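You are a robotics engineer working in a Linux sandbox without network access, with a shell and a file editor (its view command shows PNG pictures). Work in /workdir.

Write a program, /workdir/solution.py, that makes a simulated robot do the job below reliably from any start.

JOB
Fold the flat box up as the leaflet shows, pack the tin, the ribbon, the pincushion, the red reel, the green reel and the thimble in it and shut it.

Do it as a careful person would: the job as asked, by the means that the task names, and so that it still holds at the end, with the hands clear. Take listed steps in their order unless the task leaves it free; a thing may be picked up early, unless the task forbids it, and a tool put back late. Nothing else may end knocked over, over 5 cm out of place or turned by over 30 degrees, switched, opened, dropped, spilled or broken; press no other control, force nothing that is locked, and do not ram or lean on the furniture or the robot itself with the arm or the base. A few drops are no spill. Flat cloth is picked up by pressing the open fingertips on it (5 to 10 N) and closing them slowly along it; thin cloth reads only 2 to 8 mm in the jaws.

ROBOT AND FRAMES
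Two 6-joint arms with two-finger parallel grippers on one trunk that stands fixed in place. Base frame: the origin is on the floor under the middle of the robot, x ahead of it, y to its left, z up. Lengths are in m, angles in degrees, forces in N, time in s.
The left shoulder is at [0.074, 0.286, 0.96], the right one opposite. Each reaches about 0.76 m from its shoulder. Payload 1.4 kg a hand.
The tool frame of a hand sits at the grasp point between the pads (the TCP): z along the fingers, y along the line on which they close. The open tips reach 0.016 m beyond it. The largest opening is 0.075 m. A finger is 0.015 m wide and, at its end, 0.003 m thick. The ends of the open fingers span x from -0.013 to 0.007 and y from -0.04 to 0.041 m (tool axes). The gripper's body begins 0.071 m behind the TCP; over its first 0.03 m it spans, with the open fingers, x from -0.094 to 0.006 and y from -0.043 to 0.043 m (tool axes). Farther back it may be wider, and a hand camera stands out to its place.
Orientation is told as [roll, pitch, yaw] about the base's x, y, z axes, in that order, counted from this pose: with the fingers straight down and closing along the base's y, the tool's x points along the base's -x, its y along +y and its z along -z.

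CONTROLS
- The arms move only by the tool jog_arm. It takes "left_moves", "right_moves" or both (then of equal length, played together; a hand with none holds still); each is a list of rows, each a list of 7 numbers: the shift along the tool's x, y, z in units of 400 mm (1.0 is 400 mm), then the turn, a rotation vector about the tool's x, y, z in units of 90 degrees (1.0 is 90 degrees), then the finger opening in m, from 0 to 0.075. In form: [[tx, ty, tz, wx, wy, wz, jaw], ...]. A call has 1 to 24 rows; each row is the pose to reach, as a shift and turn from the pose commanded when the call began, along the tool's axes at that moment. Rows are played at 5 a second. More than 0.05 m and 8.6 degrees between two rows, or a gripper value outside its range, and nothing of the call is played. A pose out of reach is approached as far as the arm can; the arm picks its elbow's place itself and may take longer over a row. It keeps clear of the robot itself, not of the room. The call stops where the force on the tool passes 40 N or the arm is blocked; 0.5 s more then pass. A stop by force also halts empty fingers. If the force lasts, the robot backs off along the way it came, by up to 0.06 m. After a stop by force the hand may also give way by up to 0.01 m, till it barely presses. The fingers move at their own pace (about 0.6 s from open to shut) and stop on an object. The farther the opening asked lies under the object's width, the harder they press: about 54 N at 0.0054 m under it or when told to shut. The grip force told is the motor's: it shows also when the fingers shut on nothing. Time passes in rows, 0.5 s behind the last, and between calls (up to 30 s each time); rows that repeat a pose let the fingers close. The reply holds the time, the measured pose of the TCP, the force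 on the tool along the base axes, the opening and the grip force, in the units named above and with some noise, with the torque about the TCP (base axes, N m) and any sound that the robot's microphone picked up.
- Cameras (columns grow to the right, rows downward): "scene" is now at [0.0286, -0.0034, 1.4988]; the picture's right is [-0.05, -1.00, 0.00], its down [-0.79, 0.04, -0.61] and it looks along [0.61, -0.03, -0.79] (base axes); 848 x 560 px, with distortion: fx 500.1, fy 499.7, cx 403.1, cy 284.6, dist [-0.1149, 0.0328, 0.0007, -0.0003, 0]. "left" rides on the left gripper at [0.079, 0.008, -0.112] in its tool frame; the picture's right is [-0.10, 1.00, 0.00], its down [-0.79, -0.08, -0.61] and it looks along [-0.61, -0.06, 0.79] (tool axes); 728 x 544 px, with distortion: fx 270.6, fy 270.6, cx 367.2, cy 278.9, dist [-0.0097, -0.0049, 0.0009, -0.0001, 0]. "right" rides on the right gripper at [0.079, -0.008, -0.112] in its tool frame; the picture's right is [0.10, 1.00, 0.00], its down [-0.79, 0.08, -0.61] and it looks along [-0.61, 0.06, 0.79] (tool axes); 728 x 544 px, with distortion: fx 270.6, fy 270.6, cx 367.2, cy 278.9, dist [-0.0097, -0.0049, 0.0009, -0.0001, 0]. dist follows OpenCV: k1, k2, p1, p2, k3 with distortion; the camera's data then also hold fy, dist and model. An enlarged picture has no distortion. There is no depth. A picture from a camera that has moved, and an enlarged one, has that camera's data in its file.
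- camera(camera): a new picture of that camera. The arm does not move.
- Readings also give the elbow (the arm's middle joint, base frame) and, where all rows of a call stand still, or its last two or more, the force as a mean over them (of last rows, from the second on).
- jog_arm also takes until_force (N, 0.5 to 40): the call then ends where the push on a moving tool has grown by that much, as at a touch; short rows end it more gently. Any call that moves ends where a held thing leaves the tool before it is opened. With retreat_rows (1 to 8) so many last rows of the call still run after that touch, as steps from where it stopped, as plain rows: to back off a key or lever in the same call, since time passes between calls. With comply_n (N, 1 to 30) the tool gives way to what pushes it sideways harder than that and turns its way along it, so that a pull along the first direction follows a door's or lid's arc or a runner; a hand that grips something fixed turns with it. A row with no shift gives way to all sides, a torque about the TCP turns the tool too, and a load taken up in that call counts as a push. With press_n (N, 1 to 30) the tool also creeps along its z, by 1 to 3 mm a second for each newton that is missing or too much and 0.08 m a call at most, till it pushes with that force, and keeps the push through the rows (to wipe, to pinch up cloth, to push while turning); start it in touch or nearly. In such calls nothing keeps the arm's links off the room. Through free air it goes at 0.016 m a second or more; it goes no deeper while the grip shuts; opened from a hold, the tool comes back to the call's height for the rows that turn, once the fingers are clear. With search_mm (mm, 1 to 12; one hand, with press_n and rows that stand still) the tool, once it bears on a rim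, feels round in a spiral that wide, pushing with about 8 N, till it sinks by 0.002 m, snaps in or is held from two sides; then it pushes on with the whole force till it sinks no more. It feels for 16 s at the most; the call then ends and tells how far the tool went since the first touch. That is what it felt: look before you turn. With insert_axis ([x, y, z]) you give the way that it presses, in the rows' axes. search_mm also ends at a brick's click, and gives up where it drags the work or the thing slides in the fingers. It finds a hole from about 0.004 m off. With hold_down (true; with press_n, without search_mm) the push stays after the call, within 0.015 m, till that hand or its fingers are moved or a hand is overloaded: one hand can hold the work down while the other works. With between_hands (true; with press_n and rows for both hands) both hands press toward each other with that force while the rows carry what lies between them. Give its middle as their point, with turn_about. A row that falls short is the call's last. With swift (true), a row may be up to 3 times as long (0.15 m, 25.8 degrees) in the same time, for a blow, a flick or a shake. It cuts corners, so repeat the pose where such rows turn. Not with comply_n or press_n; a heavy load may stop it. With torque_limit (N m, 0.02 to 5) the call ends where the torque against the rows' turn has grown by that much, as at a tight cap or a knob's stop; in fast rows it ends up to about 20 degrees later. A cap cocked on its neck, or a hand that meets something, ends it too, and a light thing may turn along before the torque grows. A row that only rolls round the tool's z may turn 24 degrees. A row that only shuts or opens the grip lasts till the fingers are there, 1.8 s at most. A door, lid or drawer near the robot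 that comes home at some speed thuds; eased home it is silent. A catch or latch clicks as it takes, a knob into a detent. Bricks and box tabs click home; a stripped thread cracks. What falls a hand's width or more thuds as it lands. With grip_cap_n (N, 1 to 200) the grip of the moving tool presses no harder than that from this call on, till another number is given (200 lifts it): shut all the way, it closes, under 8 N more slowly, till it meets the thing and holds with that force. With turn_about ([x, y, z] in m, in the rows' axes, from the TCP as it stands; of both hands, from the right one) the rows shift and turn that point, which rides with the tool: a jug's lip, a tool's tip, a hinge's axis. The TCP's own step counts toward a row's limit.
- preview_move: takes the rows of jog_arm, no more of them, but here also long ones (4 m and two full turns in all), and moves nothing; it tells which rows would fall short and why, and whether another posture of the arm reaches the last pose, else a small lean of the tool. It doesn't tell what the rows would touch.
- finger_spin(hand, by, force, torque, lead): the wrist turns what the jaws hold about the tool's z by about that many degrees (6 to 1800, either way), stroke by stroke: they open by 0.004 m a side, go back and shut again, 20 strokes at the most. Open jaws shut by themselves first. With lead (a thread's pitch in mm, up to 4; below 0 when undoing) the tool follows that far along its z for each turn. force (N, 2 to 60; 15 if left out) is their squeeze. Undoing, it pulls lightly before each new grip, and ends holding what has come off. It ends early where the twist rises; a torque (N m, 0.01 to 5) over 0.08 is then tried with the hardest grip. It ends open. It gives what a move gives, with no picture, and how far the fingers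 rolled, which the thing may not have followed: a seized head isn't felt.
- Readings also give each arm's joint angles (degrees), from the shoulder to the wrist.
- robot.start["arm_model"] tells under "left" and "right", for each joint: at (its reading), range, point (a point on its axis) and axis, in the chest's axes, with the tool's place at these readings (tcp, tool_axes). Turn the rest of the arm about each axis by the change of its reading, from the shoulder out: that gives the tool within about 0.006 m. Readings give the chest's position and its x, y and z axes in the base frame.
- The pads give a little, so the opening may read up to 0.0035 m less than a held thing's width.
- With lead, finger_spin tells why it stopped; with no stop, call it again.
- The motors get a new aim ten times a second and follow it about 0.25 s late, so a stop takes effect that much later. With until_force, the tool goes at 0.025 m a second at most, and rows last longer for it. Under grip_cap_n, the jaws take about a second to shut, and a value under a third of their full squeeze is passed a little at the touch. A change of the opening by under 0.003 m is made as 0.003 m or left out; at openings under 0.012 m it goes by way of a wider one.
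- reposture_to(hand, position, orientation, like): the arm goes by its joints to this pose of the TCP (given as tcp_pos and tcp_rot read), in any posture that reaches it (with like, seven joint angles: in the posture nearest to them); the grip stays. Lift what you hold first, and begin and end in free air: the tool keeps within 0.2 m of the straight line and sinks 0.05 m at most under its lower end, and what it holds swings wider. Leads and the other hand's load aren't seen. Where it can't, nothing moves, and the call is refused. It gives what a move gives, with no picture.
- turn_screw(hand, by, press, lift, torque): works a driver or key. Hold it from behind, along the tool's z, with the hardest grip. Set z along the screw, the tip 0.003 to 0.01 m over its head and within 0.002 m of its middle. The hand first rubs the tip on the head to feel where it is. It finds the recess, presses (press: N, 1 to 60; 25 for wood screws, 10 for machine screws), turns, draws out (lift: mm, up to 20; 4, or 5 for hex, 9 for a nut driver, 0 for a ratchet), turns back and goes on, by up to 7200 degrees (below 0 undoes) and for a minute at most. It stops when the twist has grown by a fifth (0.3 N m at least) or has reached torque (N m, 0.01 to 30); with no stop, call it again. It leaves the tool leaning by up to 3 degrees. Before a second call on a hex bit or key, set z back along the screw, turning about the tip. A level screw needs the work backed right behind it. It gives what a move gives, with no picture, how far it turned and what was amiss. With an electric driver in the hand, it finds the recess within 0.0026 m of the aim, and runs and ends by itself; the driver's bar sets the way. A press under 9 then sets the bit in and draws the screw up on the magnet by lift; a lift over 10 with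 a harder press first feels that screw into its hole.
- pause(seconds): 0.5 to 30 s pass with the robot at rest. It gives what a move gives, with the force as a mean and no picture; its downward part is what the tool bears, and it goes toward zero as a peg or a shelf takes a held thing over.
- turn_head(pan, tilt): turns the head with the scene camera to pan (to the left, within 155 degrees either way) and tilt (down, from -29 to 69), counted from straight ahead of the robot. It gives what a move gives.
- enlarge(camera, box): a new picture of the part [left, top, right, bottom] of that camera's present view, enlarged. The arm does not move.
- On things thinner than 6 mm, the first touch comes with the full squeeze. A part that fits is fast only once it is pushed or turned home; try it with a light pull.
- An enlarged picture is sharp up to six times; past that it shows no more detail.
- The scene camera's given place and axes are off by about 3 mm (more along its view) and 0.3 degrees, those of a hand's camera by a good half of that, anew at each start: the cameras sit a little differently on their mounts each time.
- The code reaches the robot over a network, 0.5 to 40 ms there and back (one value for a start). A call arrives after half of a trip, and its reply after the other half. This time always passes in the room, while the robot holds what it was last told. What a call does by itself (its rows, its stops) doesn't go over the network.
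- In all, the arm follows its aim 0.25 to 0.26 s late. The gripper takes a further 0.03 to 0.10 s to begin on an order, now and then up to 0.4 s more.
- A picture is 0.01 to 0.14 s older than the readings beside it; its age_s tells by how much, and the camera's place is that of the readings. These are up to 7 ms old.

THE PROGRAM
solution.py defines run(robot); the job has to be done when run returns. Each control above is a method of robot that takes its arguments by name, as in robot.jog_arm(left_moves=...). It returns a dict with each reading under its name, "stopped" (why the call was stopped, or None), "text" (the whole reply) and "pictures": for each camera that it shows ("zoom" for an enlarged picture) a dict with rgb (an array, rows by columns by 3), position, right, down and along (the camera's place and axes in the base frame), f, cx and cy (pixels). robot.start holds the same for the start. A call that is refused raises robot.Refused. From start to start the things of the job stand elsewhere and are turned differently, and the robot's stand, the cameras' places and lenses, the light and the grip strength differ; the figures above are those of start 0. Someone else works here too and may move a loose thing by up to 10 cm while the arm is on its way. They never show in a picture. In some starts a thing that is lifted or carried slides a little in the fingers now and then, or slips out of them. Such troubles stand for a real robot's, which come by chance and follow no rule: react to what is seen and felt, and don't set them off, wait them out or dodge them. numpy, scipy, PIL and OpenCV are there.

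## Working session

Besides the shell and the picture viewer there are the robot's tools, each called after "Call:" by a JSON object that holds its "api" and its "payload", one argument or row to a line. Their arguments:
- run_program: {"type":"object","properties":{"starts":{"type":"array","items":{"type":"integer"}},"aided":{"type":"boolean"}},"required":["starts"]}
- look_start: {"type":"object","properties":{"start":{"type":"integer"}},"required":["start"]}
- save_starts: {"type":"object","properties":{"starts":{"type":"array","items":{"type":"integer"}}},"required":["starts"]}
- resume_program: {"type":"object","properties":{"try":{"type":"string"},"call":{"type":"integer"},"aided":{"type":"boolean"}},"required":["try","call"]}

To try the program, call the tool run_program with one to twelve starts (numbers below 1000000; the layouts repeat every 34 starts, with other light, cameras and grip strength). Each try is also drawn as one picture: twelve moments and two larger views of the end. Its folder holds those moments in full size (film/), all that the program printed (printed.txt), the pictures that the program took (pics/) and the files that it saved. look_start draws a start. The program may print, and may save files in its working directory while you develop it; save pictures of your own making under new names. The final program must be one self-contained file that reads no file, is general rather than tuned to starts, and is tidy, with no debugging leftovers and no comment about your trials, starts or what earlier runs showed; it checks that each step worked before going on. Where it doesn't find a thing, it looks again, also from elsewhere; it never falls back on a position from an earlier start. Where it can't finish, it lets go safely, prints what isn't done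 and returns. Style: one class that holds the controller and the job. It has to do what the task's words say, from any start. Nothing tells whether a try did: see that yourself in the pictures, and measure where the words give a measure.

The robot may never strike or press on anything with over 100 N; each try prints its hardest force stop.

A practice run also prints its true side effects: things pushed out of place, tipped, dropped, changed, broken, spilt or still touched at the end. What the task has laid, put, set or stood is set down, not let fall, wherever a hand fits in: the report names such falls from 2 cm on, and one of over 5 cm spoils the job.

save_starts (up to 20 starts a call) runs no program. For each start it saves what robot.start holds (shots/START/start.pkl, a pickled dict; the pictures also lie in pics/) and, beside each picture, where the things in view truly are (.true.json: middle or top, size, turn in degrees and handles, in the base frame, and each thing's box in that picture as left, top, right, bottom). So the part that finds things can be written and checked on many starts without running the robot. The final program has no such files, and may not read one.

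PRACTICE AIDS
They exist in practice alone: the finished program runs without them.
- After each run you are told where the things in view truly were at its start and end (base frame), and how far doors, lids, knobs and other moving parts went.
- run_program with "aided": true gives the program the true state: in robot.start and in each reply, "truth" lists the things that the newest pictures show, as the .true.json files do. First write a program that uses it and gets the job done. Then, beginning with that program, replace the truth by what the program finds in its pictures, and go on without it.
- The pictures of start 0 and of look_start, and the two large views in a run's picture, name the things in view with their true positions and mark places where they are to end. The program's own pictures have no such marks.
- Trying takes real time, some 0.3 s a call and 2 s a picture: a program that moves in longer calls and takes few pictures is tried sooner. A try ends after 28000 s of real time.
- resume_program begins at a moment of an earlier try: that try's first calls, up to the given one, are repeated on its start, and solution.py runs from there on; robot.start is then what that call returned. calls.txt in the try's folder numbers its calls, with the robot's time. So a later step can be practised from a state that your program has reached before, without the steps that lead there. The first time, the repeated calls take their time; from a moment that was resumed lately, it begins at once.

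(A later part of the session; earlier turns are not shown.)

```bash
cd /workdir && cat p1b_pic.py p3_see.py
```

```text
def slab(outline):
    """Points along a panel's edges, the edges' directions, and the planes that bound the panel."""
    corners = np.c_[outline, np.zeros(len(outline))]
    points, directions = [], []
    for a, b in zip(corners, np.roll(corners, 1, 0)):
        count = int(np.linalg.norm(b - a) / 5)
        points += [a + (b - a) * (k + 0.5) / count + Z * z for k in range(count) for z in (0, CARD)]
        directions += [unit(b - a)] * 2 * count
    planes = ConvexHull(np.vstack([corners, corners + Z * CARD])).equations
    return np.array(points), np.array(directions), np.unique(planes.round(5), axis=0)


def carried(name):
    """The panel and all that hang on it."""
    return [name] + [other for child, panel in PANELS.items() if panel[0] == name for other in carried(child)]


SLABS = {name: slab(panel[3]) for name, panel in PANELS.items()}
CREASES = list(PANELS)[1:]
OWNERS = np.concatenate([[name] * len(SLABS[name][0]) for name in PANELS])


def interior(name, margin=9):
    """Points all over a panel that keep a margin from its edges."""
    points = grid(np.array([0, 50, CARD / 2]), 250, 10).reshape(-1, 3)
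    upright = SLABS[name][2][SLABS[name][2][:, 2] == 0]
    return points[(points @ upright[:, :3].T + upright[:, 3]).max(1) < -margin]


def covered(frames, eye, rays):
    """Which of the rays from the eye meet one of these panels."""
    result = np.zeros(len(rays), bool)
    for name, frame in frames.items():
        planes = SLABS[name][2] @ inverse(frame)
        slopes = planes[:, :3] @ rays.T + 1e-12
        lengths = -(planes @ np.r_[eye, 1])[:, None] / slopes
        result |= np.where(slopes < 0, lengths, 0).max(0) < np.where(slopes > 0, lengths, np.inf).min(0)
    return result


# What is estimated from pictures, in mm and degrees: the joints' offsets, the errors of the cameras' mounts,
# the box's place and turn, and the creases' angles.
OFFSETS = {LEFT: slice(0, 6), RIGHT: slice(6, 12)}
MOUNTS = {LEFT: slice(12, 18), RIGHT: slice(18, 24), SCENE: slice(24, 30)}
PLACE, ANGLES = slice(30, 34), slice(34, 34 + len(CREASES))
DOUBT = np.r_[[2, 1.2, 1.2, 2, 1.5, 3] * 2, [0.9, 0.9, 2.5, 0.15, 0.15, 0.15] * 2, 3, 3, 6, 0.3, 0.3, 0.3,
              50, 50, 1.5, 10, [0.3] * len(CREASES)]
WOBBLE = np.array([1.2, 1.2, 1.2, 0.25, 0.25, 0.25])        # what is off anew in each picture
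TABLE = 740


def small(motion):
    return pose(motion[:3], rotation(np.radians(motion[3:])))


def pixels(view, points):
    """Where points of the camera's frame lie in the picture."""
    depth = np.maximum(points[..., 2], 1)
    x, y = points[..., 0] / depth, points[..., 1] / depth
    k1, k2, p1, p2, k3 = view.lens
    r = np.minimum(x * x + y * y, 3)
    scale = 1 + r * (k1 + r * (k2 + r * k3)) + 2 * (p1 * y + p2 * x)
    return np.stack([x * scale + p2 * r, y * scale + p1 * r], -1) * view.focal + view.centre


def sample(image, at):
    return cv2.remap(image, np.clip(at, -9, 9999).astype(np.float32), None, cv2.INTER_LINEAR)


def tints(rgb):
    """The smoothed picture, and each pixel's warmth and greenness."""
    smooth = cv2.GaussianBlur(rgb.astype(np.float32), (0, 0), 1) + 2
    red, green, blue = np.log(smooth).transpose(2, 0, 1)
    return smooth, np.dstack([red - blue, green - (red + blue) / 2])


def table_tint(rgb):
    """The tint of the bluest large area."""
    smooth, tint = tints(rgb)
    tint = tint[smooth.max(2) > 45]
    warmth = np.percentile(tint[:, 0], 5)
    for _ in range(3):
        warmth, greenness = np.median(tint[np.abs(tint[:, 0] - warmth) < 0.12], axis=0)
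    return np.array([warmth, greenness])


def colours(rgb, table):
    """Each pixel's tint relative to the table, what speaks for card (1) or table (-1), and a contrast
    that steps up from table to card."""
    smooth, tint = tints(rgb)
    tint -= table
    plain = (np.abs(tint[..., 1]) < 0.22) & (smooth.max(2) > 22)
    evidence = plain * (1.0 * (np.abs(tint[..., 0] - 0.95) < 0.33) - (np.abs(tint[..., 0]) < 0.2))
    contrast = smooth[..., 0] - np.exp(table[0] + 0.42) * smooth[..., 2]
    return tint, evidence.astype(np.float32), contrast.astype(np.float32)


def grid(centre, reach, step):
    """Points of a level square; x grows with the column and y with the row."""
    x, y = np.meshgrid(*[np.arange(-(reach // step), reach // step + 1) * step] * 2)
    return centre + np.dstack([x, y, 0 * x])


def thing(radius, height, shown, middle, warmth, greenness, grasp, slot, heading=90):
    """A round thing. The part of it whose tint lies in these ranges has the radius shown and its middle that high.
    The fingertips take it at the height grasp, and they set it down at its slot in the box with that heading."""
    return SimpleNamespace(radius=radius, height=height, shown=shown, middle=middle, grasp=grasp,
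                           tints=np.transpose([warmth, greenness]), slot=np.r_[slot, 0], heading=heading)


THINGS = {'tin': thing(24, 20, 24, 10, (-3, -0.3), (-0.5, 0.1), 6, (-42, 28)),
          'ribbon': thing(23, 20, 23, 11, (1.2, 4), (0.22, 2), 6, (0, -18)),
          'pincushion': thing(23, 28, 21, 18, (0.4, 1.15), (-0.8, -0.24), 5, (42, 28)),
          'red reel': thing(16, 30, 16, 16, (1.12, 4), (-2, -0.38), 12, (-50, -22)),
          'green reel': thing(16, 30, 16, 16, (-1, 0.65), (0.33, 2), 12, (50, -22)),
          'thimble': thing(10, 23, 7, 20, (0.22, 0.6), (-0.12, 0.12), 8, (0, 30), 0)}


def hand_balls(jaw):
    """Balls (x, y, z, radius) that cover fingers, gripper and camera, in the fingertips' frame."""
    finger = [(0, 2, -4, 6), (-5, 4, -20, 10), (-5, 7, -42, 13), (-29, 7, -44, 13)]
    finger += [(x, 12, -70, 14) for x in (-5, -27, -49, -71)]
    balls = [(x, side * (jaw / 2 + y), z, radius) for x, y, z, radius in finger for side in (1, -1)]
    balls += [(x, y, -96, 16) for x in (-7, -41, -75) for y in (-29, 0, 29)] + [(-41, 0, z, 31) for z in (-117, -142, -167)]
    return np.array(balls + [(93, 0, -134, 18), (58, 0, -139, 8), (23, 0, -139, 8)])


def hand_hulls(jaw):
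    """The corners of each finger and of the gripper's body, in the fingertips' frame."""
    finger = [(x, y, 4) for x in (-9, 9) for y in (-1, 4)] + [(x, y, -74) for x in (-86, 11) for y in (-1, 28)]
    body = [(x, y, z) for x in (-94, 11) for y in (-50, 50) for z in (-74, -110)]
    return [(finger + jaw / 2 * Y) * (1, side, 1) for side in (1, -1)] + [np.array(body)]


def off_mount(frame, gap=34):
    """The fingertip pose (base frame), moved forward as far as the hand needs to pass the arms' mounting plate."""
    balls = hand_balls(OPEN)
    x, _, z = apply(frame, balls[:, :3]).T
    room = (balls[:, 3] + gap) ** 2 - np.maximum(np.abs(z - MOUNT[1]) - 10, 0) ** 2
    return shift(x=max(0, np.where(room > 0, MOUNT[0] + np.sqrt(np.abs(room)) - x, 0).max())) @ frame


    # ---------------------------------------------------------------- seeing the box

    def adopt(self, belief):
        self.belief = belief
        self.offset = {hand: np.radians(belief[OFFSETS[hand]]) for hand in HANDS}
        self.box = shift(*belief[PLACE][:3]) @ turn(Z, belief[PLACE][3])
        self.angles = dict(zip(CREASES, belief[ANGLES]))

    def expect(self, angles, doubt):
        """Puts new guesses in the place of these creases' estimates."""
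        for name, angle in angles.items():
            index = ANGLES.start + CREASES.index(name)
            self.belief[index] = angle
            self.spread[index] = self.spread[:, index] = 0
            self.spread[index, index] = doubt ** 2
        self.adopt(self.belief)

    def view(self, camera, picture):
        read = pose(np.multiply(picture['position'], 1000),
                    Rotation.from_matrix(np.c_[picture['right'], picture['down'], picture['along']]).as_matrix())
        view = SimpleNamespace(camera=camera, wobble=np.zeros(6), rgb=picture['rgb'],
                               lens=np.array(picture.get('dist', np.zeros(5))),
                               focal=np.array([picture['f'], picture.get('fy', picture['f'])]),
                               centre=np.array([picture['cx'], picture['cy']]))
        view.joints = self.joints(camera) if camera in HANDS else None
        view.carrier = self.forward(camera, view.joints)[0] if camera in HANDS else pose(read[:3, 3])
        view.mount = inverse(view.carrier) @ read
        if camera not in self.tints:
            self.tints[camera] = table_tint(view.rgb)
        view.tint, view.evidence, view.contrast = colours(view.rgb, self.tints[camera])
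        if camera in HANDS:
            for corners in hand_hulls(self.width(camera)):
                outline = cv2.convexHull(pixels(view, apply(inverse(view.mount), corners)).astype(np.int32))
                cv2.fillConvexPoly(view.evidence, outline, 0)
        return view

    def look(self, camera):
        return self.view(camera, self.call('camera', camera=camera)['pictures'][camera])

    def close_up(self, corner, opposite):
        """An enlarged picture of the space between two points of the base frame."""
        points = np.array(np.meshgrid(*zip(corner, opposite))).reshape(3, -1).T
        at = self.seen_at(self.overview, points)
        box = np.clip([at.min(0), at.max(0)], 0, self.overview.rgb.shape[1::-1]).ravel()
        return self.view(SCENE, self.call('enlarge', camera=SCENE, box=box.tolist())['pictures']['zoom'])

    def eye(self, view):
        """The camera's true pose in the base frame, the pose of what carries it, and that one's Jacobian."""
        carrier, jacobian = view.carrier, None
        if view.camera in HANDS:
            carrier, jacobian = self.forward(view.camera, view.joints + self.offset[view.camera])
        return carrier @ small(view.wobble) @ view.mount @ small(self.belief[MOUNTS[view.camera]]), carrier, jacobian

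    def panels(self, **angles):
        return {name: self.box @ frame for name, frame in folded({**self.angles, **angles}).items()}

    def seen_at(self, view, points):
        """Where points of the base frame lie in the picture."""
        return pixels(view, apply(inverse(self.eye(view)[0]), points))

    def search(self, view, reach, turns):
        """Finds the box within reach and these turns of where it was, by its shape as seen on the table."""
        eye, step, half = self.eye(view)[0][:3, 3], 3, 110
        seen = sample(view.evidence, self.seen_at(view, apply(self.box, grid(ZERO, half * step + reach, step))))
        shape = covered(self.panels(), eye, apply(self.box, grid(ZERO, half * step, step)).reshape(-1, 3) - eye)
        shape = shape.reshape(2 * half + 1, -1).astype(np.float32)
        found = []
        for angle in turns:
            turned = cv2.warpAffine(shape, cv2.getRotationMatrix2D((half, half), -float(angle), 1), shape.shape)
            _, score, _, corner = cv2.minMaxLoc(cv2.matchTemplate(seen, turned, cv2.TM_CCORR))
            found.append((score / shape.sum(), angle, np.subtract(corner, reach // step) * step))
        score, angle, offset = max(found, key=lambda entry: entry[0])
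        if score < 0.2:
            raise Failed('the box is not in the picture')
        yaw = (self.belief[PLACE][3] + angle + 180) % 360 - 180
        self.belief[PLACE] = *apply(self.box, np.r_[offset, 0]), yaw
        self.adopt(self.belief)

    def scan(self, views, name, angles):
        """Tries a crease at these angles and takes the one that explains the pictures best."""
        scores, moving = np.zeros(len(angles)), carried(name)
        trials = [self.panels(**{name: angle}) for angle in angles]
        for view in views:
            eye = self.eye(view)[0]
            rows, columns = 3 * np.array(np.nonzero(view.evidence[::3, ::3]))
            flat = cv2.undistortPoints(((np.c_[columns, rows] - view.centre) / view.focal)[:, None], np.eye(3), view.lens)
            rays = np.c_[flat[:, 0], np.ones(len(rows))] @ eye[:3, :3].T
            swept = pixels(view, np.vstack([apply(inverse(eye) @ frames[other], SLABS[other][0])
                                            for frames in trials for other in moving]))
            near = np.all((np.c_[columns, rows] > swept.min(0)) & (np.c_[columns, rows] < swept.max(0)), axis=1)
            near[near] = ~covered({other: frame for other, frame in trials[0].items() if other not in moving},
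                                  eye[:3, 3], rays[near])
            rays, evidence = rays[near], view.evidence[rows[near], columns[near]]
            scores += [evidence[covered({other: frames[other] for other in moving}, eye[:3, 3], rays)].sum()
                       for frames in trials]
        best = angles[np.argmax(scores - 0.15 * np.abs(angles - self.angles[name]))]
        self.expect({name: best}, 10)

    def edges(self, view, span):
        """How far the box's outline against the table lies from where it is expected, at many points, and
        how that changes with the estimates and with the picture's wobble."""
        eye, carrier, jacobian = self.eye(view)
        frames, origin = self.panels(), eye[:3, 3]
        points = np.vstack([apply(frames[name], SLABS[name][0]) for name in PANELS])
        normals = np.cross(np.vstack([SLABS[name][1] @ frames[name][:3, :3].T for name in PANELS]), points - origin)
        normals /= np.linalg.norm(normals, axis=1)[:, None]
        ahead, behind = [covered(frames, origin, points + side * normals - origin) for side in (0.3, -0.3)]
        normals[ahead] *= -1
        keep = (ahead != behind) & ~covered(frames, origin, points + 5 * normals - origin)
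        points, normals, owners = points[keep], normals[keep], OWNERS[keep]
        steps = np.arange(-span - 3, span + 3.1, 0.5)
        size = np.linalg.norm(points - origin, axis=1) / view.focal[0]
        at = pixels(view, apply(inverse(eye), points[:, None] + (size[:, None] * steps)[..., None] * normals[:, None]))
        contrast, evidence = sample(view.contrast, at), sample(view.evidence, at)
        strength = (contrast[:, 4:-8] - contrast[:, 8:-4]) * np.exp(-0.5 * (steps[6:-6] / span) ** 2 * (span > 5))
        strength *= (np.maximum(evidence[:, :-12], evidence[:, 3:-9]) > 0.5) & (evidence[:, 12:] < -0.5)
        keep = strength.max(1) > 0
        misses = (steps[6:-6][strength.argmax(1)] * size)[keep]
        points, normals, owners = points[keep], normals[keep], owners[keep]

        def levers(frame):
            return np.c_[normals @ frame[:3, :3], np.radians(np.cross(points - frame[:3, 3], normals) @ frame[:3, :3])]
        rows = np.zeros((len(points), len(self.belief)))
        rows[:, MOUNTS[view.camera]] = -levers(eye)
        if view.camera in HANDS:
            rows[:, OFFSETS[view.camera]] = -levers(pose(carrier[:3, 3])) @ np.vstack([np.radians(jacobian[:3]), jacobian[3:]])
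        rows[:, PLACE] = levers(pose(self.box[:3, 3]))[:, [0, 1, 2, 5]]
        for index, name in enumerate(CREASES, ANGLES.start):
            _, point, out, _ = PANELS[name]
            lever = levers(frames[name] @ shift(*point + Z * CARD / 2))[:, 3:] @ np.cross(out, Z)
            rows[:, index] = lever * np.isin(owners, carried(name))
        view.debug = at[:, len(steps) // 2], keep, misses  # DEV
        return misses, rows, -levers(carrier)

    def fit(self, views, spans=(24, 14, 8, 4, 4)):
        """Updates all estimates from the pictures. Tells how many points of the outline agree with each."""
        count = len(self.belief)
        known = block_diag(np.linalg.inv(self.spread), np.diag(np.tile(WOBBLE, len(views)) ** -2))
        first, moved = self.belief.copy(), np.zeros(len(known))
        for view in views:
            view.wobble = np.zeros(6)
        for span in spans:
            misses, rows, wobbles = zip(*[self.edges(view, span) for view in views])
            rows, all_misses = np.c_[np.vstack(rows), block_diag(*wobbles)], np.concatenate(misses)
            step = np.zeros(len(known))
            for width in np.geomspace(span, span / 5, 8):
                weighted = rows.T * (0.7 / (1 + ((all_misses - rows @ step) / width) ** 2) ** 2 * (4 / span) ** 2)
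                information = known + weighted @ rows
                step = np.linalg.solve(information, weighted @ all_misses - known @ moved)
            moved += step
            self.adopt(first + moved[:count])
            for view, wobble in zip(views, moved[count:].reshape(-1, 6)):
                view.wobble = wobble
        self.spread = np.linalg.inv(information)[:count, :count]
        return [int((np.abs(miss) < 1.5).sum()) for miss in misses]

    def conflicts(self, view):
        """At how many points the picture shows the table where card should be."""
        eye, points = self.eye(view)[0][:3, 3], []
        for name, frame in self.panels().items():
            inner = apply(frame, interior(name))
            points.append(inner[np.abs((inner - eye) @ frame[:3, 2]) > 0.4 * np.linalg.norm(inner - eye, axis=1)])
        table = cv2.erode((view.evidence < -0.8).astype(np.uint8), np.ones((5, 5)))
        return int(sample(table, self.seen_at(view, np.vstack(points))[None]).sum())

    def loosen(self, length, degrees):
        """Allows for the box having shifted and its creases having moved."""
        self.spread[PLACE, PLACE] += np.diag([length, length, 0, length / 3]) ** 2
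        self.spread[ANGLES, ANGLES] += np.diag([degrees if angle > 5 else degrees / 4 for angle in self.angles.values()]) ** 2

    def survey(self, hands, ranges):
        """Measures where the box is and how its creases stand, from the head and these hands; the named
        creases may lie anywhere in their ranges."""
        middle = apply(self.box, (0, 50, 0))
        views = [self.close_up(middle - (250, 330, 0), middle + (250, 330, 60))] + [self.look(hand) for hand in hands]
        self.search(views[0], 120, np.arange(-33, 34, 3))
        self.loosen(10, 4)
        spread = self.spread.copy()
        for _ in range(2 if ranges else 1):
            self.spread = spread.copy()
            for name, (low, high) in ranges.items():
                self.scan(views, name, np.arange(low, high, 3))
            agreeing = sum(self.fit(views))
        if agreeing < 60:
            raise Failed('the box does not look as it should')
        return views

    def glance(self, hand):
        """Checks and refines the box's place from a hand that is about to touch it."""
        view = self.look(hand)
        if self.conflicts(view) > 20:
            raise Failed('the box is not where it was')
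        self.loosen(2, 1)
        self.fit([view], (8, 4, 4))

    # ---------------------------------------------------------------- seeing the table and the things

    def measure_table(self):
        """Finds the table's free top, its near edge and the foot of the leaflet's stand."""
        self.cells = grid(np.array([500, 100, TABLE]), 450, 5)
        eye = self.eye(self.overview)[0][:3, 3]
        top = sample(self.overview.evidence, self.seen_at(self.overview, self.cells)) < -0.5
        top |= covered(self.panels(), eye, self.cells.reshape(-1, 3) - eye).reshape(top.shape)
        top = cv2.morphologyEx(np.pad(top, 12).astype(np.uint8), cv2.MORPH_CLOSE, np.ones((17, 17)))[12:-12, 12:-12]
        x, y = self.cells[0, :, 0], self.cells[:, 0, 1]
        self.edge = np.percentile(x[top[(y > -80) & (y < 400)].argmax(1)], 80) + 8
        beyond = (top[(y > 60) & (y < 480)] == 0) & (x > self.edge + 200) | (x == x[-1])
        self.leaflet = np.percentile(x[beyond.argmax(1)], 3)
        self.room = cv2.distanceTransform(top * (x > self.edge).astype(np.uint8), cv2.DIST_L2, 5) * 5

    def space(self, points):
        """How far points of the base frame are from the rim of the table's free top."""
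        column, row = np.clip(np.rint((points - self.cells[0, 0])[..., :2] / 5), 0, len(self.room) - 1).astype(int).T
        return self.room[row, column]

    def spot(self, view, name, centre, reach):
        """Where the thing stands within reach of centre, or None."""
        item, step = THINGS[name], 1.5
        points = grid(np.r_[centre[:2], self.box[2, 3] + item.middle], reach + 50, step)
        at = self.seen_at(view, points)
        tint, light = sample(view.tint, at), sample(view.rgb, at).max(2)
        ground = sample(view.evidence, at) < -0.5
        own = np.all((tint > item.tints[0]) & (tint < item.tints[1]), axis=2) & (light > 20)
        if name == 'thimble':
            own &= light > 0.45 * np.median(light[ground] if ground.any() else light)
        own = cv2.morphologyEx(own.astype(np.uint8), cv2.MORPH_OPEN, np.ones((3, 3)))
        _, labels, stats, _ = cv2.connectedComponentsWithStats(cv2.morphologyEx(own, cv2.MORPH_CLOSE, np.ones((3, 3))))
        found = []
        for label in np.flatnonzero(stats[1:, cv2.CC_STAT_AREA] * step ** 2 > item.shown ** 2) + 1:
            hull = cv2.convexHull(cv2.findNonZero((labels == label).astype(np.uint8)))
            moments = cv2.moments(hull)
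            place = points[0, 0] + np.array([moments['m10'], moments['m01'], 0]) * step / moments['m00']
            slant = unit(place - self.eye(view)[0][:3, 3])
            expected = item.shown * (np.pi * item.shown - 4 * (item.height - item.middle) * np.hypot(*slant[:2]) / slant[2])
            filled = cv2.fillConvexPoly(np.zeros_like(own), hull, 1)
            around = cv2.dilate(filled, np.ones((15, 15))) > cv2.dilate(filled, np.ones((7, 7)))
            size = filled.sum() * step ** 2 / expected
            score = min(size, 1 / size) * min(1, 1.3 * own[filled > 0].mean())
            if name == 'thimble':
                score *= ground[around].mean() * min(1, 0.5 * filled.sum() / cv2.minEnclosingCircle(hull)[1] ** 2)
            if score > 0.25 and np.abs(place - centre)[:2].max() < reach and self.space(place) > 0:
                found.append((score, place - Z * item.middle))
        return max(found, key=lambda entry: entry[0])[1] if found else None
```

```bash
cd /workdir && sed -n 1,250p p4_job.py
```

```text
    # ---------------------------------------------------------------- trying and checking

    def let_go(self):
        """Frees both hands from whatever they touch, backing out along the fingers."""
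        for hand in HANDS:
            try:
                self.unload(hand)
                if hand == RIGHT and self.held:
                    self.put_back()
                if self.jaw[hand] < self.width(hand) - 1:
                    self.grip(hand, self.width(hand) + 16)
                if self.aim(hand)[2, 3] < 100:
                    self.move(hand, key(self.aim(hand) @ shift(z=-45)))
            except Failed as trouble:
                print(f'letting go: {trouble}')

    def inspect(self, ranges=None):
        """Steps back with both hands and surveys the box."""
        for hand in HANDS:
            self.unload(hand)
        middle = shift(*np.clip(self.box[:3, 3], (350, 60, 0), (460, 240, 999)))
        for hand in HANDS:
            self.travel(hand, inverse(self.box) @ middle @ WATCH[hand], OPEN)
        self.survey(HANDS, ranges or {})

    def attempt(self, task, done, action, check, tries=5):
        """Repeats an action, which is told the number of the try, until the check shows the task done."""
        for count in range(tries):
            if done():
                return
            for part in (lambda: action(count), check):
                try:
                    part()
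                except Failed as trouble:
                    print(f'{task}: {trouble}')
                    if isinstance(trouble, Slipped):
                        self.held = None
                    self.let_go()
        if not done():
            raise Failed(f'{task} did not work')

    def get_bearings(self):
        """Finds the blank and the table, and from views of the blank how far the arms are off their readings."""
        for hand in HANDS:
            self.relax(hand)
        self.call('turn_head', pan=6, tilt=60)
        for hand in HANDS:
            self.park(hand)
        for _ in range(3):
            self.overview = self.look(SCENE)
            self.search(self.overview, 270, np.arange(-180, 180, 4))
            self.survey((), {})
            views = []
            for hand in HANDS:
                for target in GAUGE[hand]:
                    self.travel(hand, inverse(self.box) @ target, OPEN)
                    views.append(self.look(hand))
                self.park(hand)
            if self.conflicts(self.look(SCENE)) < 6:
                for index, view in enumerate(views):
                    self.fit([view], (48, 36, 24, 14, 8, 4, 4)[2 * bool(index % len(GAUGE[LEFT])):])
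                self.measure_table()
                return self.choose_places()
        raise Failed('the blank does not lie still')

    def choose_places(self):
        """Where the box is to lie: its x for work on its far and near sides and for the rest, and its y for
        work on the tray and on the lid."""
        self.middle = max(390, self.edge + 95)
        self.far, self.near = min(self.middle, self.leaflet - 185), max(self.middle, self.edge + 122)
        self.tray_y, self.lid_y = np.array([226, 100]) - (self.middle - 390) * np.array([0.6, 1])

    # ---------------------------------------------------------------- handling card

    def hold(self, x, y, force, heading, least, roll):
        """Presses the card on the table with the shut right fingers, which point toward the heading."""
        for lean in range(least, 56, 5):
            target = slanted((x, y, CARD), heading, lean, roll)
            target = shift(z=bulge(target[:3, :3], -Z)) @ target
            if self.reaches(RIGHT, shift(*level(heading) * 15) @ target):
                break
        self.travel(RIGHT, shift(z=14) @ target, 0, glance=True)
        self.settle(RIGHT, 3)
        self.move(RIGHT, key(target, rows=3), key(target, force=-Z * force, rows=4))

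    def pinch(self, hand, target, jaw=50, thick=CARD):
        """Takes a standing panel by its faces from above."""
        self.travel(hand, target, jaw, 85, glance=True)
        self.settle(hand, 2.5)
        width = self.grip(hand, 0)
        if not thick - 2.5 < width < thick + 3.5:
            raise Failed(f'the {hand} hand holds {width:.1f} mm instead of the card')

    def release(self, hand, jaw=30):
        """Lets go of a standing panel."""
        self.unload(hand)
        self.grip(hand, jaw)
        self.rise(hand, 45)

    def lift_edge(self, crease, out, width, push, lean, camera=Y):
        """Raises a panel from the table: one left finger presses on its edge and takes it up by friction."""
        def at(angle, inward, down=0, clear=ZERO, rows=1):
            along, normal = swung(out, angle)
            tip = crease + (Z - normal) * CARD / 2 + along * width - Z * ramp(angle, 28, 0, 48, 8, 72, 16)
            force = normal * ramp(angle, 0, 0, 10, 2.5, 30, 2) - out * inward - Z * down
            return one_finger(tip + clear, out, lean, 50, force, 0, rows, camera)
        self.travel(LEFT, *at(0, 0, clear=8 * out + 12 * Z)[:2], glance=True)
        self.settle(LEFT)
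        pressing = self.load[RIGHT][2] * Z
        self.move(RIGHT, key(self.aim(RIGHT), force=pressing + push / 3 * out, rows=2), rest=0)
        self.move(LEFT, at(0, 0, 10, 5 * out, 4), at(0, 0, 5, 5 * out), at(0, 6.5, 5, rows=4), at(0, 6.5, 12, rows=3))
        self.move(LEFT, at(0, push, rows=3), *[at(angle, push * ramp(angle, 44, 1, 66, 0.4))
                                               for angle in (3, 7, 12, 18, 24, 30, 36, 42, 48, 54, 60, 66)])
        self.show('lift')  # DEV
        self.move(LEFT, at(50, 0, clear=10 * out + 5 * Z, rows=5))

    def tip_up(self, hand, holder, sign, degrees):
        """Tips what the hand has pinched over one side of the base, where the holder keeps a panel flat."""
        arc = [key(turn(Y, sign * angle, sign * SIDE * X) @ self.aim(hand)) for angle in np.linspace(0, degrees, 10)]
        self.move(hand, *arc, rest=12)
        self.show('tipped', hand)  # DEV
        self.move(hand, *arc[:-4:-1], rest=0)
        self.move(holder, key(self.aim(holder), rows=3), key(self.over(shift(x=20 * sign) @ self.aim(holder), 25)), rest=0)
        self.move(hand, *arc[-4::-1], rest=2)
        self.release(hand)

    def overfold(self, crease, out, width, last, hard=0, tilt=25, camera=Y):
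        """Pushes a partly raised panel far past upright, so that it springs back to about upright.
        The force follows what the crease asks for; hard is added near the end."""
        def at(angle, force=0, clear=ZERO):
            along, normal = swung(out, angle)
            depth = ramp(angle, 15, 11, 35, 17, 60, 20, 90, 17, 120, 14) * (Z if angle < 90 else along)
            tip = crease + (Z - normal) * CARD / 2 + along * width - depth + Z * 7 * sin(tilt)
            push = normal * force * ramp(angle, 15, 0.3, 70, 1) - out * (force > 0) * ramp(angle, 40, 4, 70, 0)
            return one_finger(tip + clear, out, ramp(angle, 70, 7, 110, 0), ramp(angle, 84, 50, 120, 30), push, tilt, 1, camera)
        self.travel(LEFT, *at(15, 0, 10 * out + 6 * Z)[:2], glance=True)
        self.settle(LEFT, 2.5)
        force, angle = 2.7, min(95, last - 15)
        self.move(LEFT, at(15, 0, 4 * out), at(15), *[at(a, force) for a in np.linspace(15, angle, 17)])
        steps = ((112, 0.4), (128, 0.4), (142, 0.4 + hard / 2)) if last > 142 else ()
        for goal, more in (*steps, (last, 0.5 + hard / 2), (last, 0), (last, 0)):
            normal = swung(out, angle)[1]
            lag = (self.aim(LEFT) - self.where(LEFT))[:3, 3] @ normal
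            force = np.clip(force + more + 0.7 * lag / self.compliance(LEFT, normal), 1, 16)
            self.move(LEFT, *[at(a, force) for a in np.linspace(angle, goal, 4)[1:]], rest=2)
            angle = goal
        self.call('pause', seconds=2)
        self.show('over')  # DEV
        self.unload(LEFT)
        self.move(LEFT, *[at(a) for a in np.linspace(last, last * 0.6 - 18, 7)])

    def raise_panel(self, name, start, finish, last, least, wanted):
        """Starts a crease and folds it until it rests at the least angle or more."""
        def action(count):
            nonlocal last, pushed
            if self.angles[name] < 9:
                return start(count)
            if pushed and self.angles[name] > least - 22:
                last = min(170, last + (wanted - self.angles[name]) / 0.9)
            finish(last)
            pushed = True
        pushed = False
        self.attempt(f'folding the {name}', lambda: self.angles[name] >= least, action,
                     lambda: self.inspect({name: (0, 125), **{ear: (-54, 10) for ear in carried(name)[1:]}}), 9)

    # ---------------------------------------------------------------- moving the box

    def assume(self, place):
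        """Takes the box to have arrived at this pose."""
        self.belief[PLACE] = *place[:2, 3], self.box[2, 3], np.degrees(np.arctan2(place[1, 0], place[0, 0]))
        self.adopt(self.belief)

    def press_points(self, motions):
        """Where on the flat card the hands can press all through these motions; only the left one if need be."""
        flat = {name: frame for name, frame in self.panels().items() if frame[2, 2] > cos(5)}
        points = apply(self.box, grid(np.array([0, 50, CARD]), 240, 10).reshape(-1, 3))
        slid = apply(inverse(motions[len(motions) * 3 // 4]) @ motions[-1], points)
        above = self.box[:3, 3] + 1e5 * Z
        points = points[np.all([covered(flat, above, where + 14 * level(heading) - above)
                                for where in (points, slid) for heading in range(0, 360, 60)], axis=0)]
        paths = np.array([apply(motion, points) for motion in motions])
        margins = [np.minimum(paths[..., 0] - max(310, self.edge + 20),
                              reach - np.linalg.norm((paths - self.chain[hand]['points'][0])[..., :2], axis=2)).min(0)
                   for hand, reach in ((LEFT, 520), (RIGHT, 600))]
        apart = (paths[:, :, None, 1] - paths[:, None, :, 1]).min(0) - 190
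        both = np.minimum(np.minimum.outer(*margins), apart / 3)
        if both.max() > 0:
            return points[list(np.unravel_index(both.argmax(), both.shape))]
        middle = np.linalg.norm(points - apply(self.box, 50 * Y), axis=1)
        return points[[(np.minimum(margins[0], 0) * 9 - middle).argmax()]]

    def drag(self, goal, stroke):
        """Presses on the flat blank and slides it toward the goal. The card follows the fingers only in part."""
        start, end = self.box @ shift(y=50), goal @ shift(y=50)
        end = blend(start, end, 1 / stages(start, end, stroke, 0.3 * stroke))
        for reached in [blend(start, end, share) for share in (1, 0.7, 0.45)] + [pose(end[:3, 3], start[:3, :3])]:
            count = max(4, stages(start, reached, 9, 3))
            motions = [blend(start, reached, share) @ inverse(start) for share in np.linspace(0, 1.25, count + 1)]
            points = self.press_points(motions)
            if len(points) == 2:
                break
        plans = {}
        for hand, point, heading in zip(HANDS, points, (-45, 55)):
            path = apply(inverse(self.box), [apply(motion, point) for motion in motions])
            heading, lean = heading - self.belief[PLACE][3], 28
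            while lean < 50 and not self.reaches(hand, *[slanted(tip, heading, lean) for tip in path[[0, count // 2, -1]]]):
                lean, heading = lean + 3, heading + 5 * (hand == RIGHT)
            first = slanted(bulge(slanted(ZERO, 0, lean)[:3, :3], -Z) * Z, heading, lean)
            self.travel(hand, shift(*path[0] + 14 * Z) @ first, 0)
            self.settle(hand, 3)
            self.move(hand, key(shift(*path[0]) @ first, rows=3), key(shift(*path[0]) @ first, force=-9 * Z, rows=3))
            pulls = np.diff(path, axis=0)
            plans[hand] = self.plan(hand, [key(shift(*tip) @ first, force=4 * pull / max(1, np.linalg.norm(pull)) - 9 * Z)
                                           for tip, pull in zip(path[1:], pulls)], 48)
        self.play({hand: rows + rows[-1:] * 2 for hand, rows in plans.items()})
        self.show('dragged', None)  # DEV
        self.assume(reached @ shift(y=-50))

    def side_grip(self):
        """The pose that holds the far side wall."""
        return slanted(SIDE * X + swung(X, self.angles['far side'])[0] * 30 + 20 * Y, -90, 28)

    def carry(self, hand, goal):
        """Takes the pinched box to the goal, just clear of the table."""
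        grip, motion = self.aim(hand), inverse(self.box) @ goal
        self.move(hand, key(shift(z=4) @ grip), key(shift(z=4) @ motion @ grip), key(motion @ grip))
        self.assume(goal)
        self.release(hand)

    def bring(self, x, y, slack=1):
        """Brings the box to this place, square to the robot."""
        goal = shift(x, y, self.box[2, 3])

        def action(count):
            if self.angles['far side'] < 60:
                self.drag(goal, (175, 175, 90)[count % 3])
            elif self.angles['front'] < 60:
                self.pinch(LEFT, self.side_grip())
                self.carry(LEFT, goal)
            else:
                self.pinch(RIGHT, slanted((-20, -63, 28), 0, 38), 40, 9.8)
                self.carry(RIGHT, goal)

        def done():
            return np.all(np.abs(self.belief[PLACE] - (x, y, TABLE, 0)) / slack < (14, 17, 99, 6))
        self.attempt('placing the box', done, action, self.inspect, 9)

    # ---------------------------------------------------------------- the side walls and their ears
```

```bash
cd /workdir && sed -n 251,480p p4_job.py
```

```text
    def fold_side(self, sign):
        def hold():
            self.hold(*((-30, -45, 21, 88, 40, -70) if sign > 0 else (22, -45, 22, 92, 45, 50)))

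        def start(count):
            self.bring(x, self.tray_y)
            if sign < 0 and count % 3 < 2:
                self.hold(-113, -35, 16, 92, 45, 58)
                self.pinch(LEFT, self.side_grip())
                self.tip_up(LEFT, RIGHT, sign, 47 + 2 * count)
            else:
                hold()
                along, lean = LIFTS[count % len(LIFTS)]
                self.lift_edge(np.array([sign * SIDE, along, 0]), sign * X, WALL, 7.5 + sign, lean)

        def finish(last):
            self.bring(x, self.tray_y)
            hold()
            self.overfold(np.array([sign * SIDE, 28, 0]), sign * X, WALL, last, hard=5)
        name, x = ('far side', self.far) if sign > 0 else ('near side', self.near)
        self.raise_panel(name, start, finish, 149 + sign, 78, 90)

    def fold_ear(self, across, lengthwise, last=157):
        """Takes an ear from above and turns it until it lies almost against its side wall."""
        side = 'far' if across > 0 else 'near'
        name = side + (' back ear' if lengthwise > 0 else ' front ear')
        hinge, axis = np.array([across * SIDE, lengthwise * EAR, 0]), across * lengthwise * Z
        grip = tool(hinge + lengthwise * 45 * Y + 32 * Z, -Z, lengthwise * across * Y)

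        def turned(angle, twist=0):
            return key(turn(axis, angle, hinge) @ grip, moment=axis * twist)

        def action(count):
            self.bring(self.middle, self.tray_y)
            self.hold(10, -165, 17, 75, 51, 85)
            first = max(4, self.angles[name])
            tip = apply(folded(self.angles)[name], hinge + (across * 32, lengthwise * 45, CARD / 2))
            self.pinch(LEFT, pose(np.r_[tip[:2], 32], turned(first)[0][:3, :3]), 60)
            self.move(LEFT, *[turned(angle, 50 + 1.4 * angle) for angle in np.linspace(first + 4, last - 16, 18)], pace=32)
            self.correct(LEFT)
            self.move(LEFT, *[turned(angle, 50 + 1.4 * angle) for angle in (last - 10, last - 5, last)], rest=12)
            self.show('ear')  # DEV
            held = self.width(LEFT) > 0.5
            self.unload(LEFT)
            self.move(LEFT, *[turned(angle) for angle in np.linspace(last, 88, 10)], pace=32)
            self.release(LEFT, 26)
            if held:
                self.expect({name: 88}, 5)

        def done():
            return self.angles[name] > 70
        self.attempt(f'folding the {name}', done, action, lambda: self.inspect({} if done() else {name: (-45, 100)}))

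    # ---------------------------------------------------------------- the front wall

    def roll_front(self):
        """The left hand lifts the box by an ear to let the right one under the front wall, and then holds it down.
        The right fingers raise the wall, roll the inner wall over and end astride both."""
        def at(y, z, lean, jaw, forward=0, upward=0, rows=1):
            hand = turn(X, lean) @ turn(Y, ramp(lean, 0, -28, 30, 0)) @ tool(ZERO, -Z, -X)
            tip, force = np.array([-45, y, z]), forward * Y + upward * Z
            middle = tip - hand[:3, 1] * jaw / 2
            return key(shift(*middle) @ hand, jaw, force, np.cross(tip - middle, force), rows)
        ear = np.array([-48, EAR, 20])
        grip = slanted(ear, 0, 6)
        self.pinch(LEFT, grip, 44)
        self.travel(RIGHT, at(-200, 12, 47, 0)[0], 0)
        self.move(LEFT, key(shift(z=22) @ turn(X, -5, ear) @ grip, rows=5))
        self.move(RIGHT, at(-150, 12, 47, 0), at(-146, 46, 47, 0))
        self.move(LEFT, key(grip, rows=5), key(grip, force=-23 * Z - 3 * Y, rows=5))
        self.track(RIGHT, [at(-136, 54, 47, 0, 1, 2), at(-123, 63, 47, 0, 2, 2), at(-108, 74, 45, 10, 2, 1.5),
                           at(-91, 84, 42, 25, 3, 1), at(-74, 91, 38, 45, 3)], 5)
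        self.show('up', RIGHT)  # DEV
        self.track(RIGHT, [at(-58, 96, 36, 58, 4, -1), at(-42, 92, 35, 64, 4, -2), at(-30, 81, 35, 64, 3, -4),
                           at(-25, 66, 35, 64, 2, -5)], 2)
        self.show('over', RIGHT)  # DEV
        self.release(LEFT)
        self.move(LEFT, key(shift(x=40, y=140, z=110) @ self.aim(LEFT)))
        try:
            self.track(RIGHT, [at(-26, 52, 20, 62, 1, -6), at(-25, 40, 12, 56, 0, -6), at(-27, 28, 5, 50, 0, -5),
                               at(-34, 19, 0, 50, 0, -3)], 2)
        except Slipped:
            pass
        self.show('down', RIGHT)  # DEV
        self.unload(RIGHT)

    def latch_front(self):
        """Squeezes the two walls together and slides the fingers down them, so that they push the tabs home."""
        grip = self.aim(RIGHT)
        self.sounds.clear()
        self.grip(RIGHT, 0, 30)
        for cap in (12, 9, 16, 12, 20, 7):
            self.grip(RIGHT, 17)
            self.move(RIGHT, key(shift(z=7) @ grip, rows=3))
            self.grip(RIGHT, 0, cap)
            self.move(RIGHT, key(shift(z=-8) @ grip, force=-(10 + cap) * Z, rows=7), rest=3)
            self.show('squeezed', RIGHT)  # DEV
            self.move(RIGHT, key(shift(z=-8) @ grip, rows=3))
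            if any('click' in sound for sound in self.sounds):
                self.latched = True
                return self.release(RIGHT, 34)
        raise Failed('the tabs did not click')

    def fold_front(self):
        def action(count):
            self.bring(self.middle, self.tray_y)
            self.roll_front()
            self.expect({'front': 90, 'top': 80, 'inner': 100}, 3)
            self.latch_front()

        def check():
            self.inspect({} if self.latched else {'front': (0, 100), 'top': (0, 100), 'inner': (0, 110)})
        self.attempt('folding the front wall', lambda: self.latched, action, check, 3)

    # ---------------------------------------------------------------- the lid

    def fold_wing(self, sign):
        def start(count):
            self.bring(max(x, self.middle), self.lid_y)
            spot = slanted((sign * 108, 195, CARD), -90, 0)
            self.travel(LEFT, shift(z=12) @ spot, 0, glance=True)
            self.settle(LEFT, 3)
            self.pinch(RIGHT, slanted((-35, -63, 33), 0, 50) if sign > 0 else slanted((15, -63, 26), 0, 15), 40, 9.8)
            self.move(LEFT, key(spot, rows=3), key(spot, force=-14 * Z, rows=4))
            self.tip_up(RIGHT, LEFT, sign, 43.5 - 3.5 * sign + 2 * min(count, 2))

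        def finish(last):
            self.bring(x, self.lid_y)
            self.hold(*((-40, 160, 21, 73, 46, -30) if sign > 0 else (26, 137, 22, 62, 40, 60)))
            self.overfold(np.array([sign * WING, 203, 0]), sign * X, 45.6, last)
        name, x = ('far wing', self.far) if sign > 0 else ('near wing', self.near)
        self.raise_panel(name, start, finish, 157, 90, 98)

    def fold_flap(self):
        def hold():
            self.bring(self.middle, self.lid_y)
            self.hold(-33, 155, 23, 70, 46, -30)

        def start(count):
            hold()
            along, lean = LIFTS[count % len(LIFTS)]
            self.lift_edge(np.array([along, FLAP, 0]), Y, 44.6, 8, lean, -X)

        def finish(last):
            hold()
            self.overfold(np.array([8, FLAP, 0]), Y, 44.6, last, 0, 0, -X)
        self.raise_panel('flap', start, finish, 121, 56, 66)

    def fold_back(self):
        """The right hand tips the tray to let the left one under the lid, and then holds it down."""
        def action(count):
            self.bring(self.middle, self.lid_y)
            grip = slanted((-10, -63, 22), 0, 15)
            self.pinch(RIGHT, grip, 44, 9.8)
            self.travel(LEFT, nudge(300, 22, 47)[0], 0)
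            self.settle(LEFT, 3)
            self.move(RIGHT, key(turn(X, 12, -68 * Y) @ grip, rows=5))
            self.move(LEFT, nudge(218, 24, 47), nudge(212, 50, 47))
            self.move(RIGHT, key(grip, rows=4), key(grip, force=-12 * Z, moment=-250 * X, rows=3))
            arc = []
            for angle in range(22, 93, 5):
                along, normal = swung(Y, angle)
                tip = BACK * Y + along * ramp(angle, 16, 153, 45, 150, 72, 100, 90, 46) - normal * 4
                arc.append(nudge(tip[1], tip[2], 47, normal * ramp(angle, 20, 1, 72, 2.5, 90, 6)))
            self.move(LEFT, *arc)
            self.call('pause', seconds=15)
            self.show('back', RIGHT)  # DEV
            self.move(LEFT, nudge(100, 60, 47), nudge(140, 80, 47), nudge(215, 80, 47), nudge(290, 110, 47))
            self.release(RIGHT, 40)
            self.expect({'back': 50}, 10)
        self.attempt('folding the back wall', lambda: self.angles['back'] > 27, action,
                     lambda: self.inspect({'back': (0, 80)}), 4)

    def tuck_lid(self, tuck):
        """One left finger brings the lid over and the other backs the box up. The right fingers first hold
        the front wall down, then bend the flap in."""
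        hinge, jaw, rest = np.array([0, BACK, WALL + 1]), 73, self.angles['flap']

        def on_lid(angle, force=2.2, backing=0, clear=0):
            along, normal = swung(Y, angle)
            upper = hinge + along * ramp(angle, 90, 72, 130, 60, 150, 58, 169, 52) - normal * (2.5 + clear)
            lean = min(49, np.degrees(np.arccos(np.clip((BACK + 3.5 + clear - upper[1]) / jaw, 0, 1))))
            half = (Y * cos(lean) - Z * sin(lean)) * jaw / 2
            return key(shift(*upper + half - 12 * X) @ nudge(0, 0, lean)[0], jaw, normal * force - Y * backing,
                       np.cross(half, -normal * force - Y * backing))

        def on_flap(angle, bend, clear=0):
            along, normal = swung(Y, angle + bend)
            tip = hinge + swung(Y, angle)[0] * (FLAP - LID) + along * 30 - normal * (3.5 + clear)
            return key(shift(*tip + 10 * X) @ nudge(0, 0, -48)[0], 0, normal * max(0, bend - rest) * 0.11)

        def both(path):
            self.together([on_lid(angle, ramp(bend, 66, 2.2, 86, 1.2, 106, 2.6), 0.085 * (bend - rest)) for angle, bend in path],
                          [on_flap(angle, bend) for angle, bend in path])
        self.travel(RIGHT, nudge(-58, 70, -50)[0], 0, glance=True)
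        self.settle(RIGHT)
        self.move(RIGHT, nudge(-58, 57, -50, rows=2), nudge(-58, 57, -50, -10 * Z + 2 * Y, rows=4))
        self.travel(LEFT, shift(y=165, z=-48) @ on_lid(72)[0], jaw, 170)
        self.move(LEFT, key(shift(y=62, z=-42) @ on_lid(72)[0]), *[on_lid(angle) for angle in np.linspace(72, 141, 13)])
        self.move(RIGHT, nudge(-64, 66, -50, rows=4), nudge(-108, 90, -50), nudge(-98, 135, -48), on_flap(141, rest, 18))
        self.settle(RIGHT, 2.5)
        self.show('half', RIGHT)  # DEV
        self.move(RIGHT, on_flap(141, rest, 8))
        both(np.linspace((141, rest), (146, 82), 8))
        both(np.linspace((146, 82), (153, tuck), 8))
        self.show('bent', RIGHT)  # DEV
        both(np.linspace((153, tuck), (167, tuck), 10))
        self.show('in', RIGHT)  # DEV
        self.together([on_lid(168, 3.5)[:3] + (5,)], [nudge(-78, 66, -48, rows=5)])
        self.move(RIGHT, nudge(-105, 105, -40, x=40))
        self.show('let go', RIGHT)  # DEV
        self.move(RIGHT, nudge(-42, 100, -35, x=81))
        self.settle(RIGHT, 2.5)
        self.move(RIGHT, nudge(-42, 80, -35, -2 * Z, 3, 81), nudge(-44, 56, -35, -6 * Z, 6, 81), rest=15)
        self.show('pressed', RIGHT)  # DEV
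        self.move(LEFT, key(shift(y=12, z=8) @ self.aim(LEFT), rows=4), key(shift(y=70, z=80) @ self.aim(LEFT)))
        self.unload(RIGHT)
        self.move(RIGHT, key(shift(z=15) @ self.aim(RIGHT), rows=4), key(shift(y=-60, z=60) @ self.aim(RIGHT)))
        self.expect({'back': 90, 'lid': 90, 'flap': 90}, 5)

    def shut(self):
        def action(count):
            self.bring(self.middle, self.lid_y)
            self.tuck_lid(95 + 5 * count)
        self.attempt('shutting the lid', lambda: self.angles['back'] + self.angles['lid'] > 174, action,
                     lambda: self.inspect({'lid': (0, 100), 'back': (30, 100), 'flap': (30, 110)}), 4)
```

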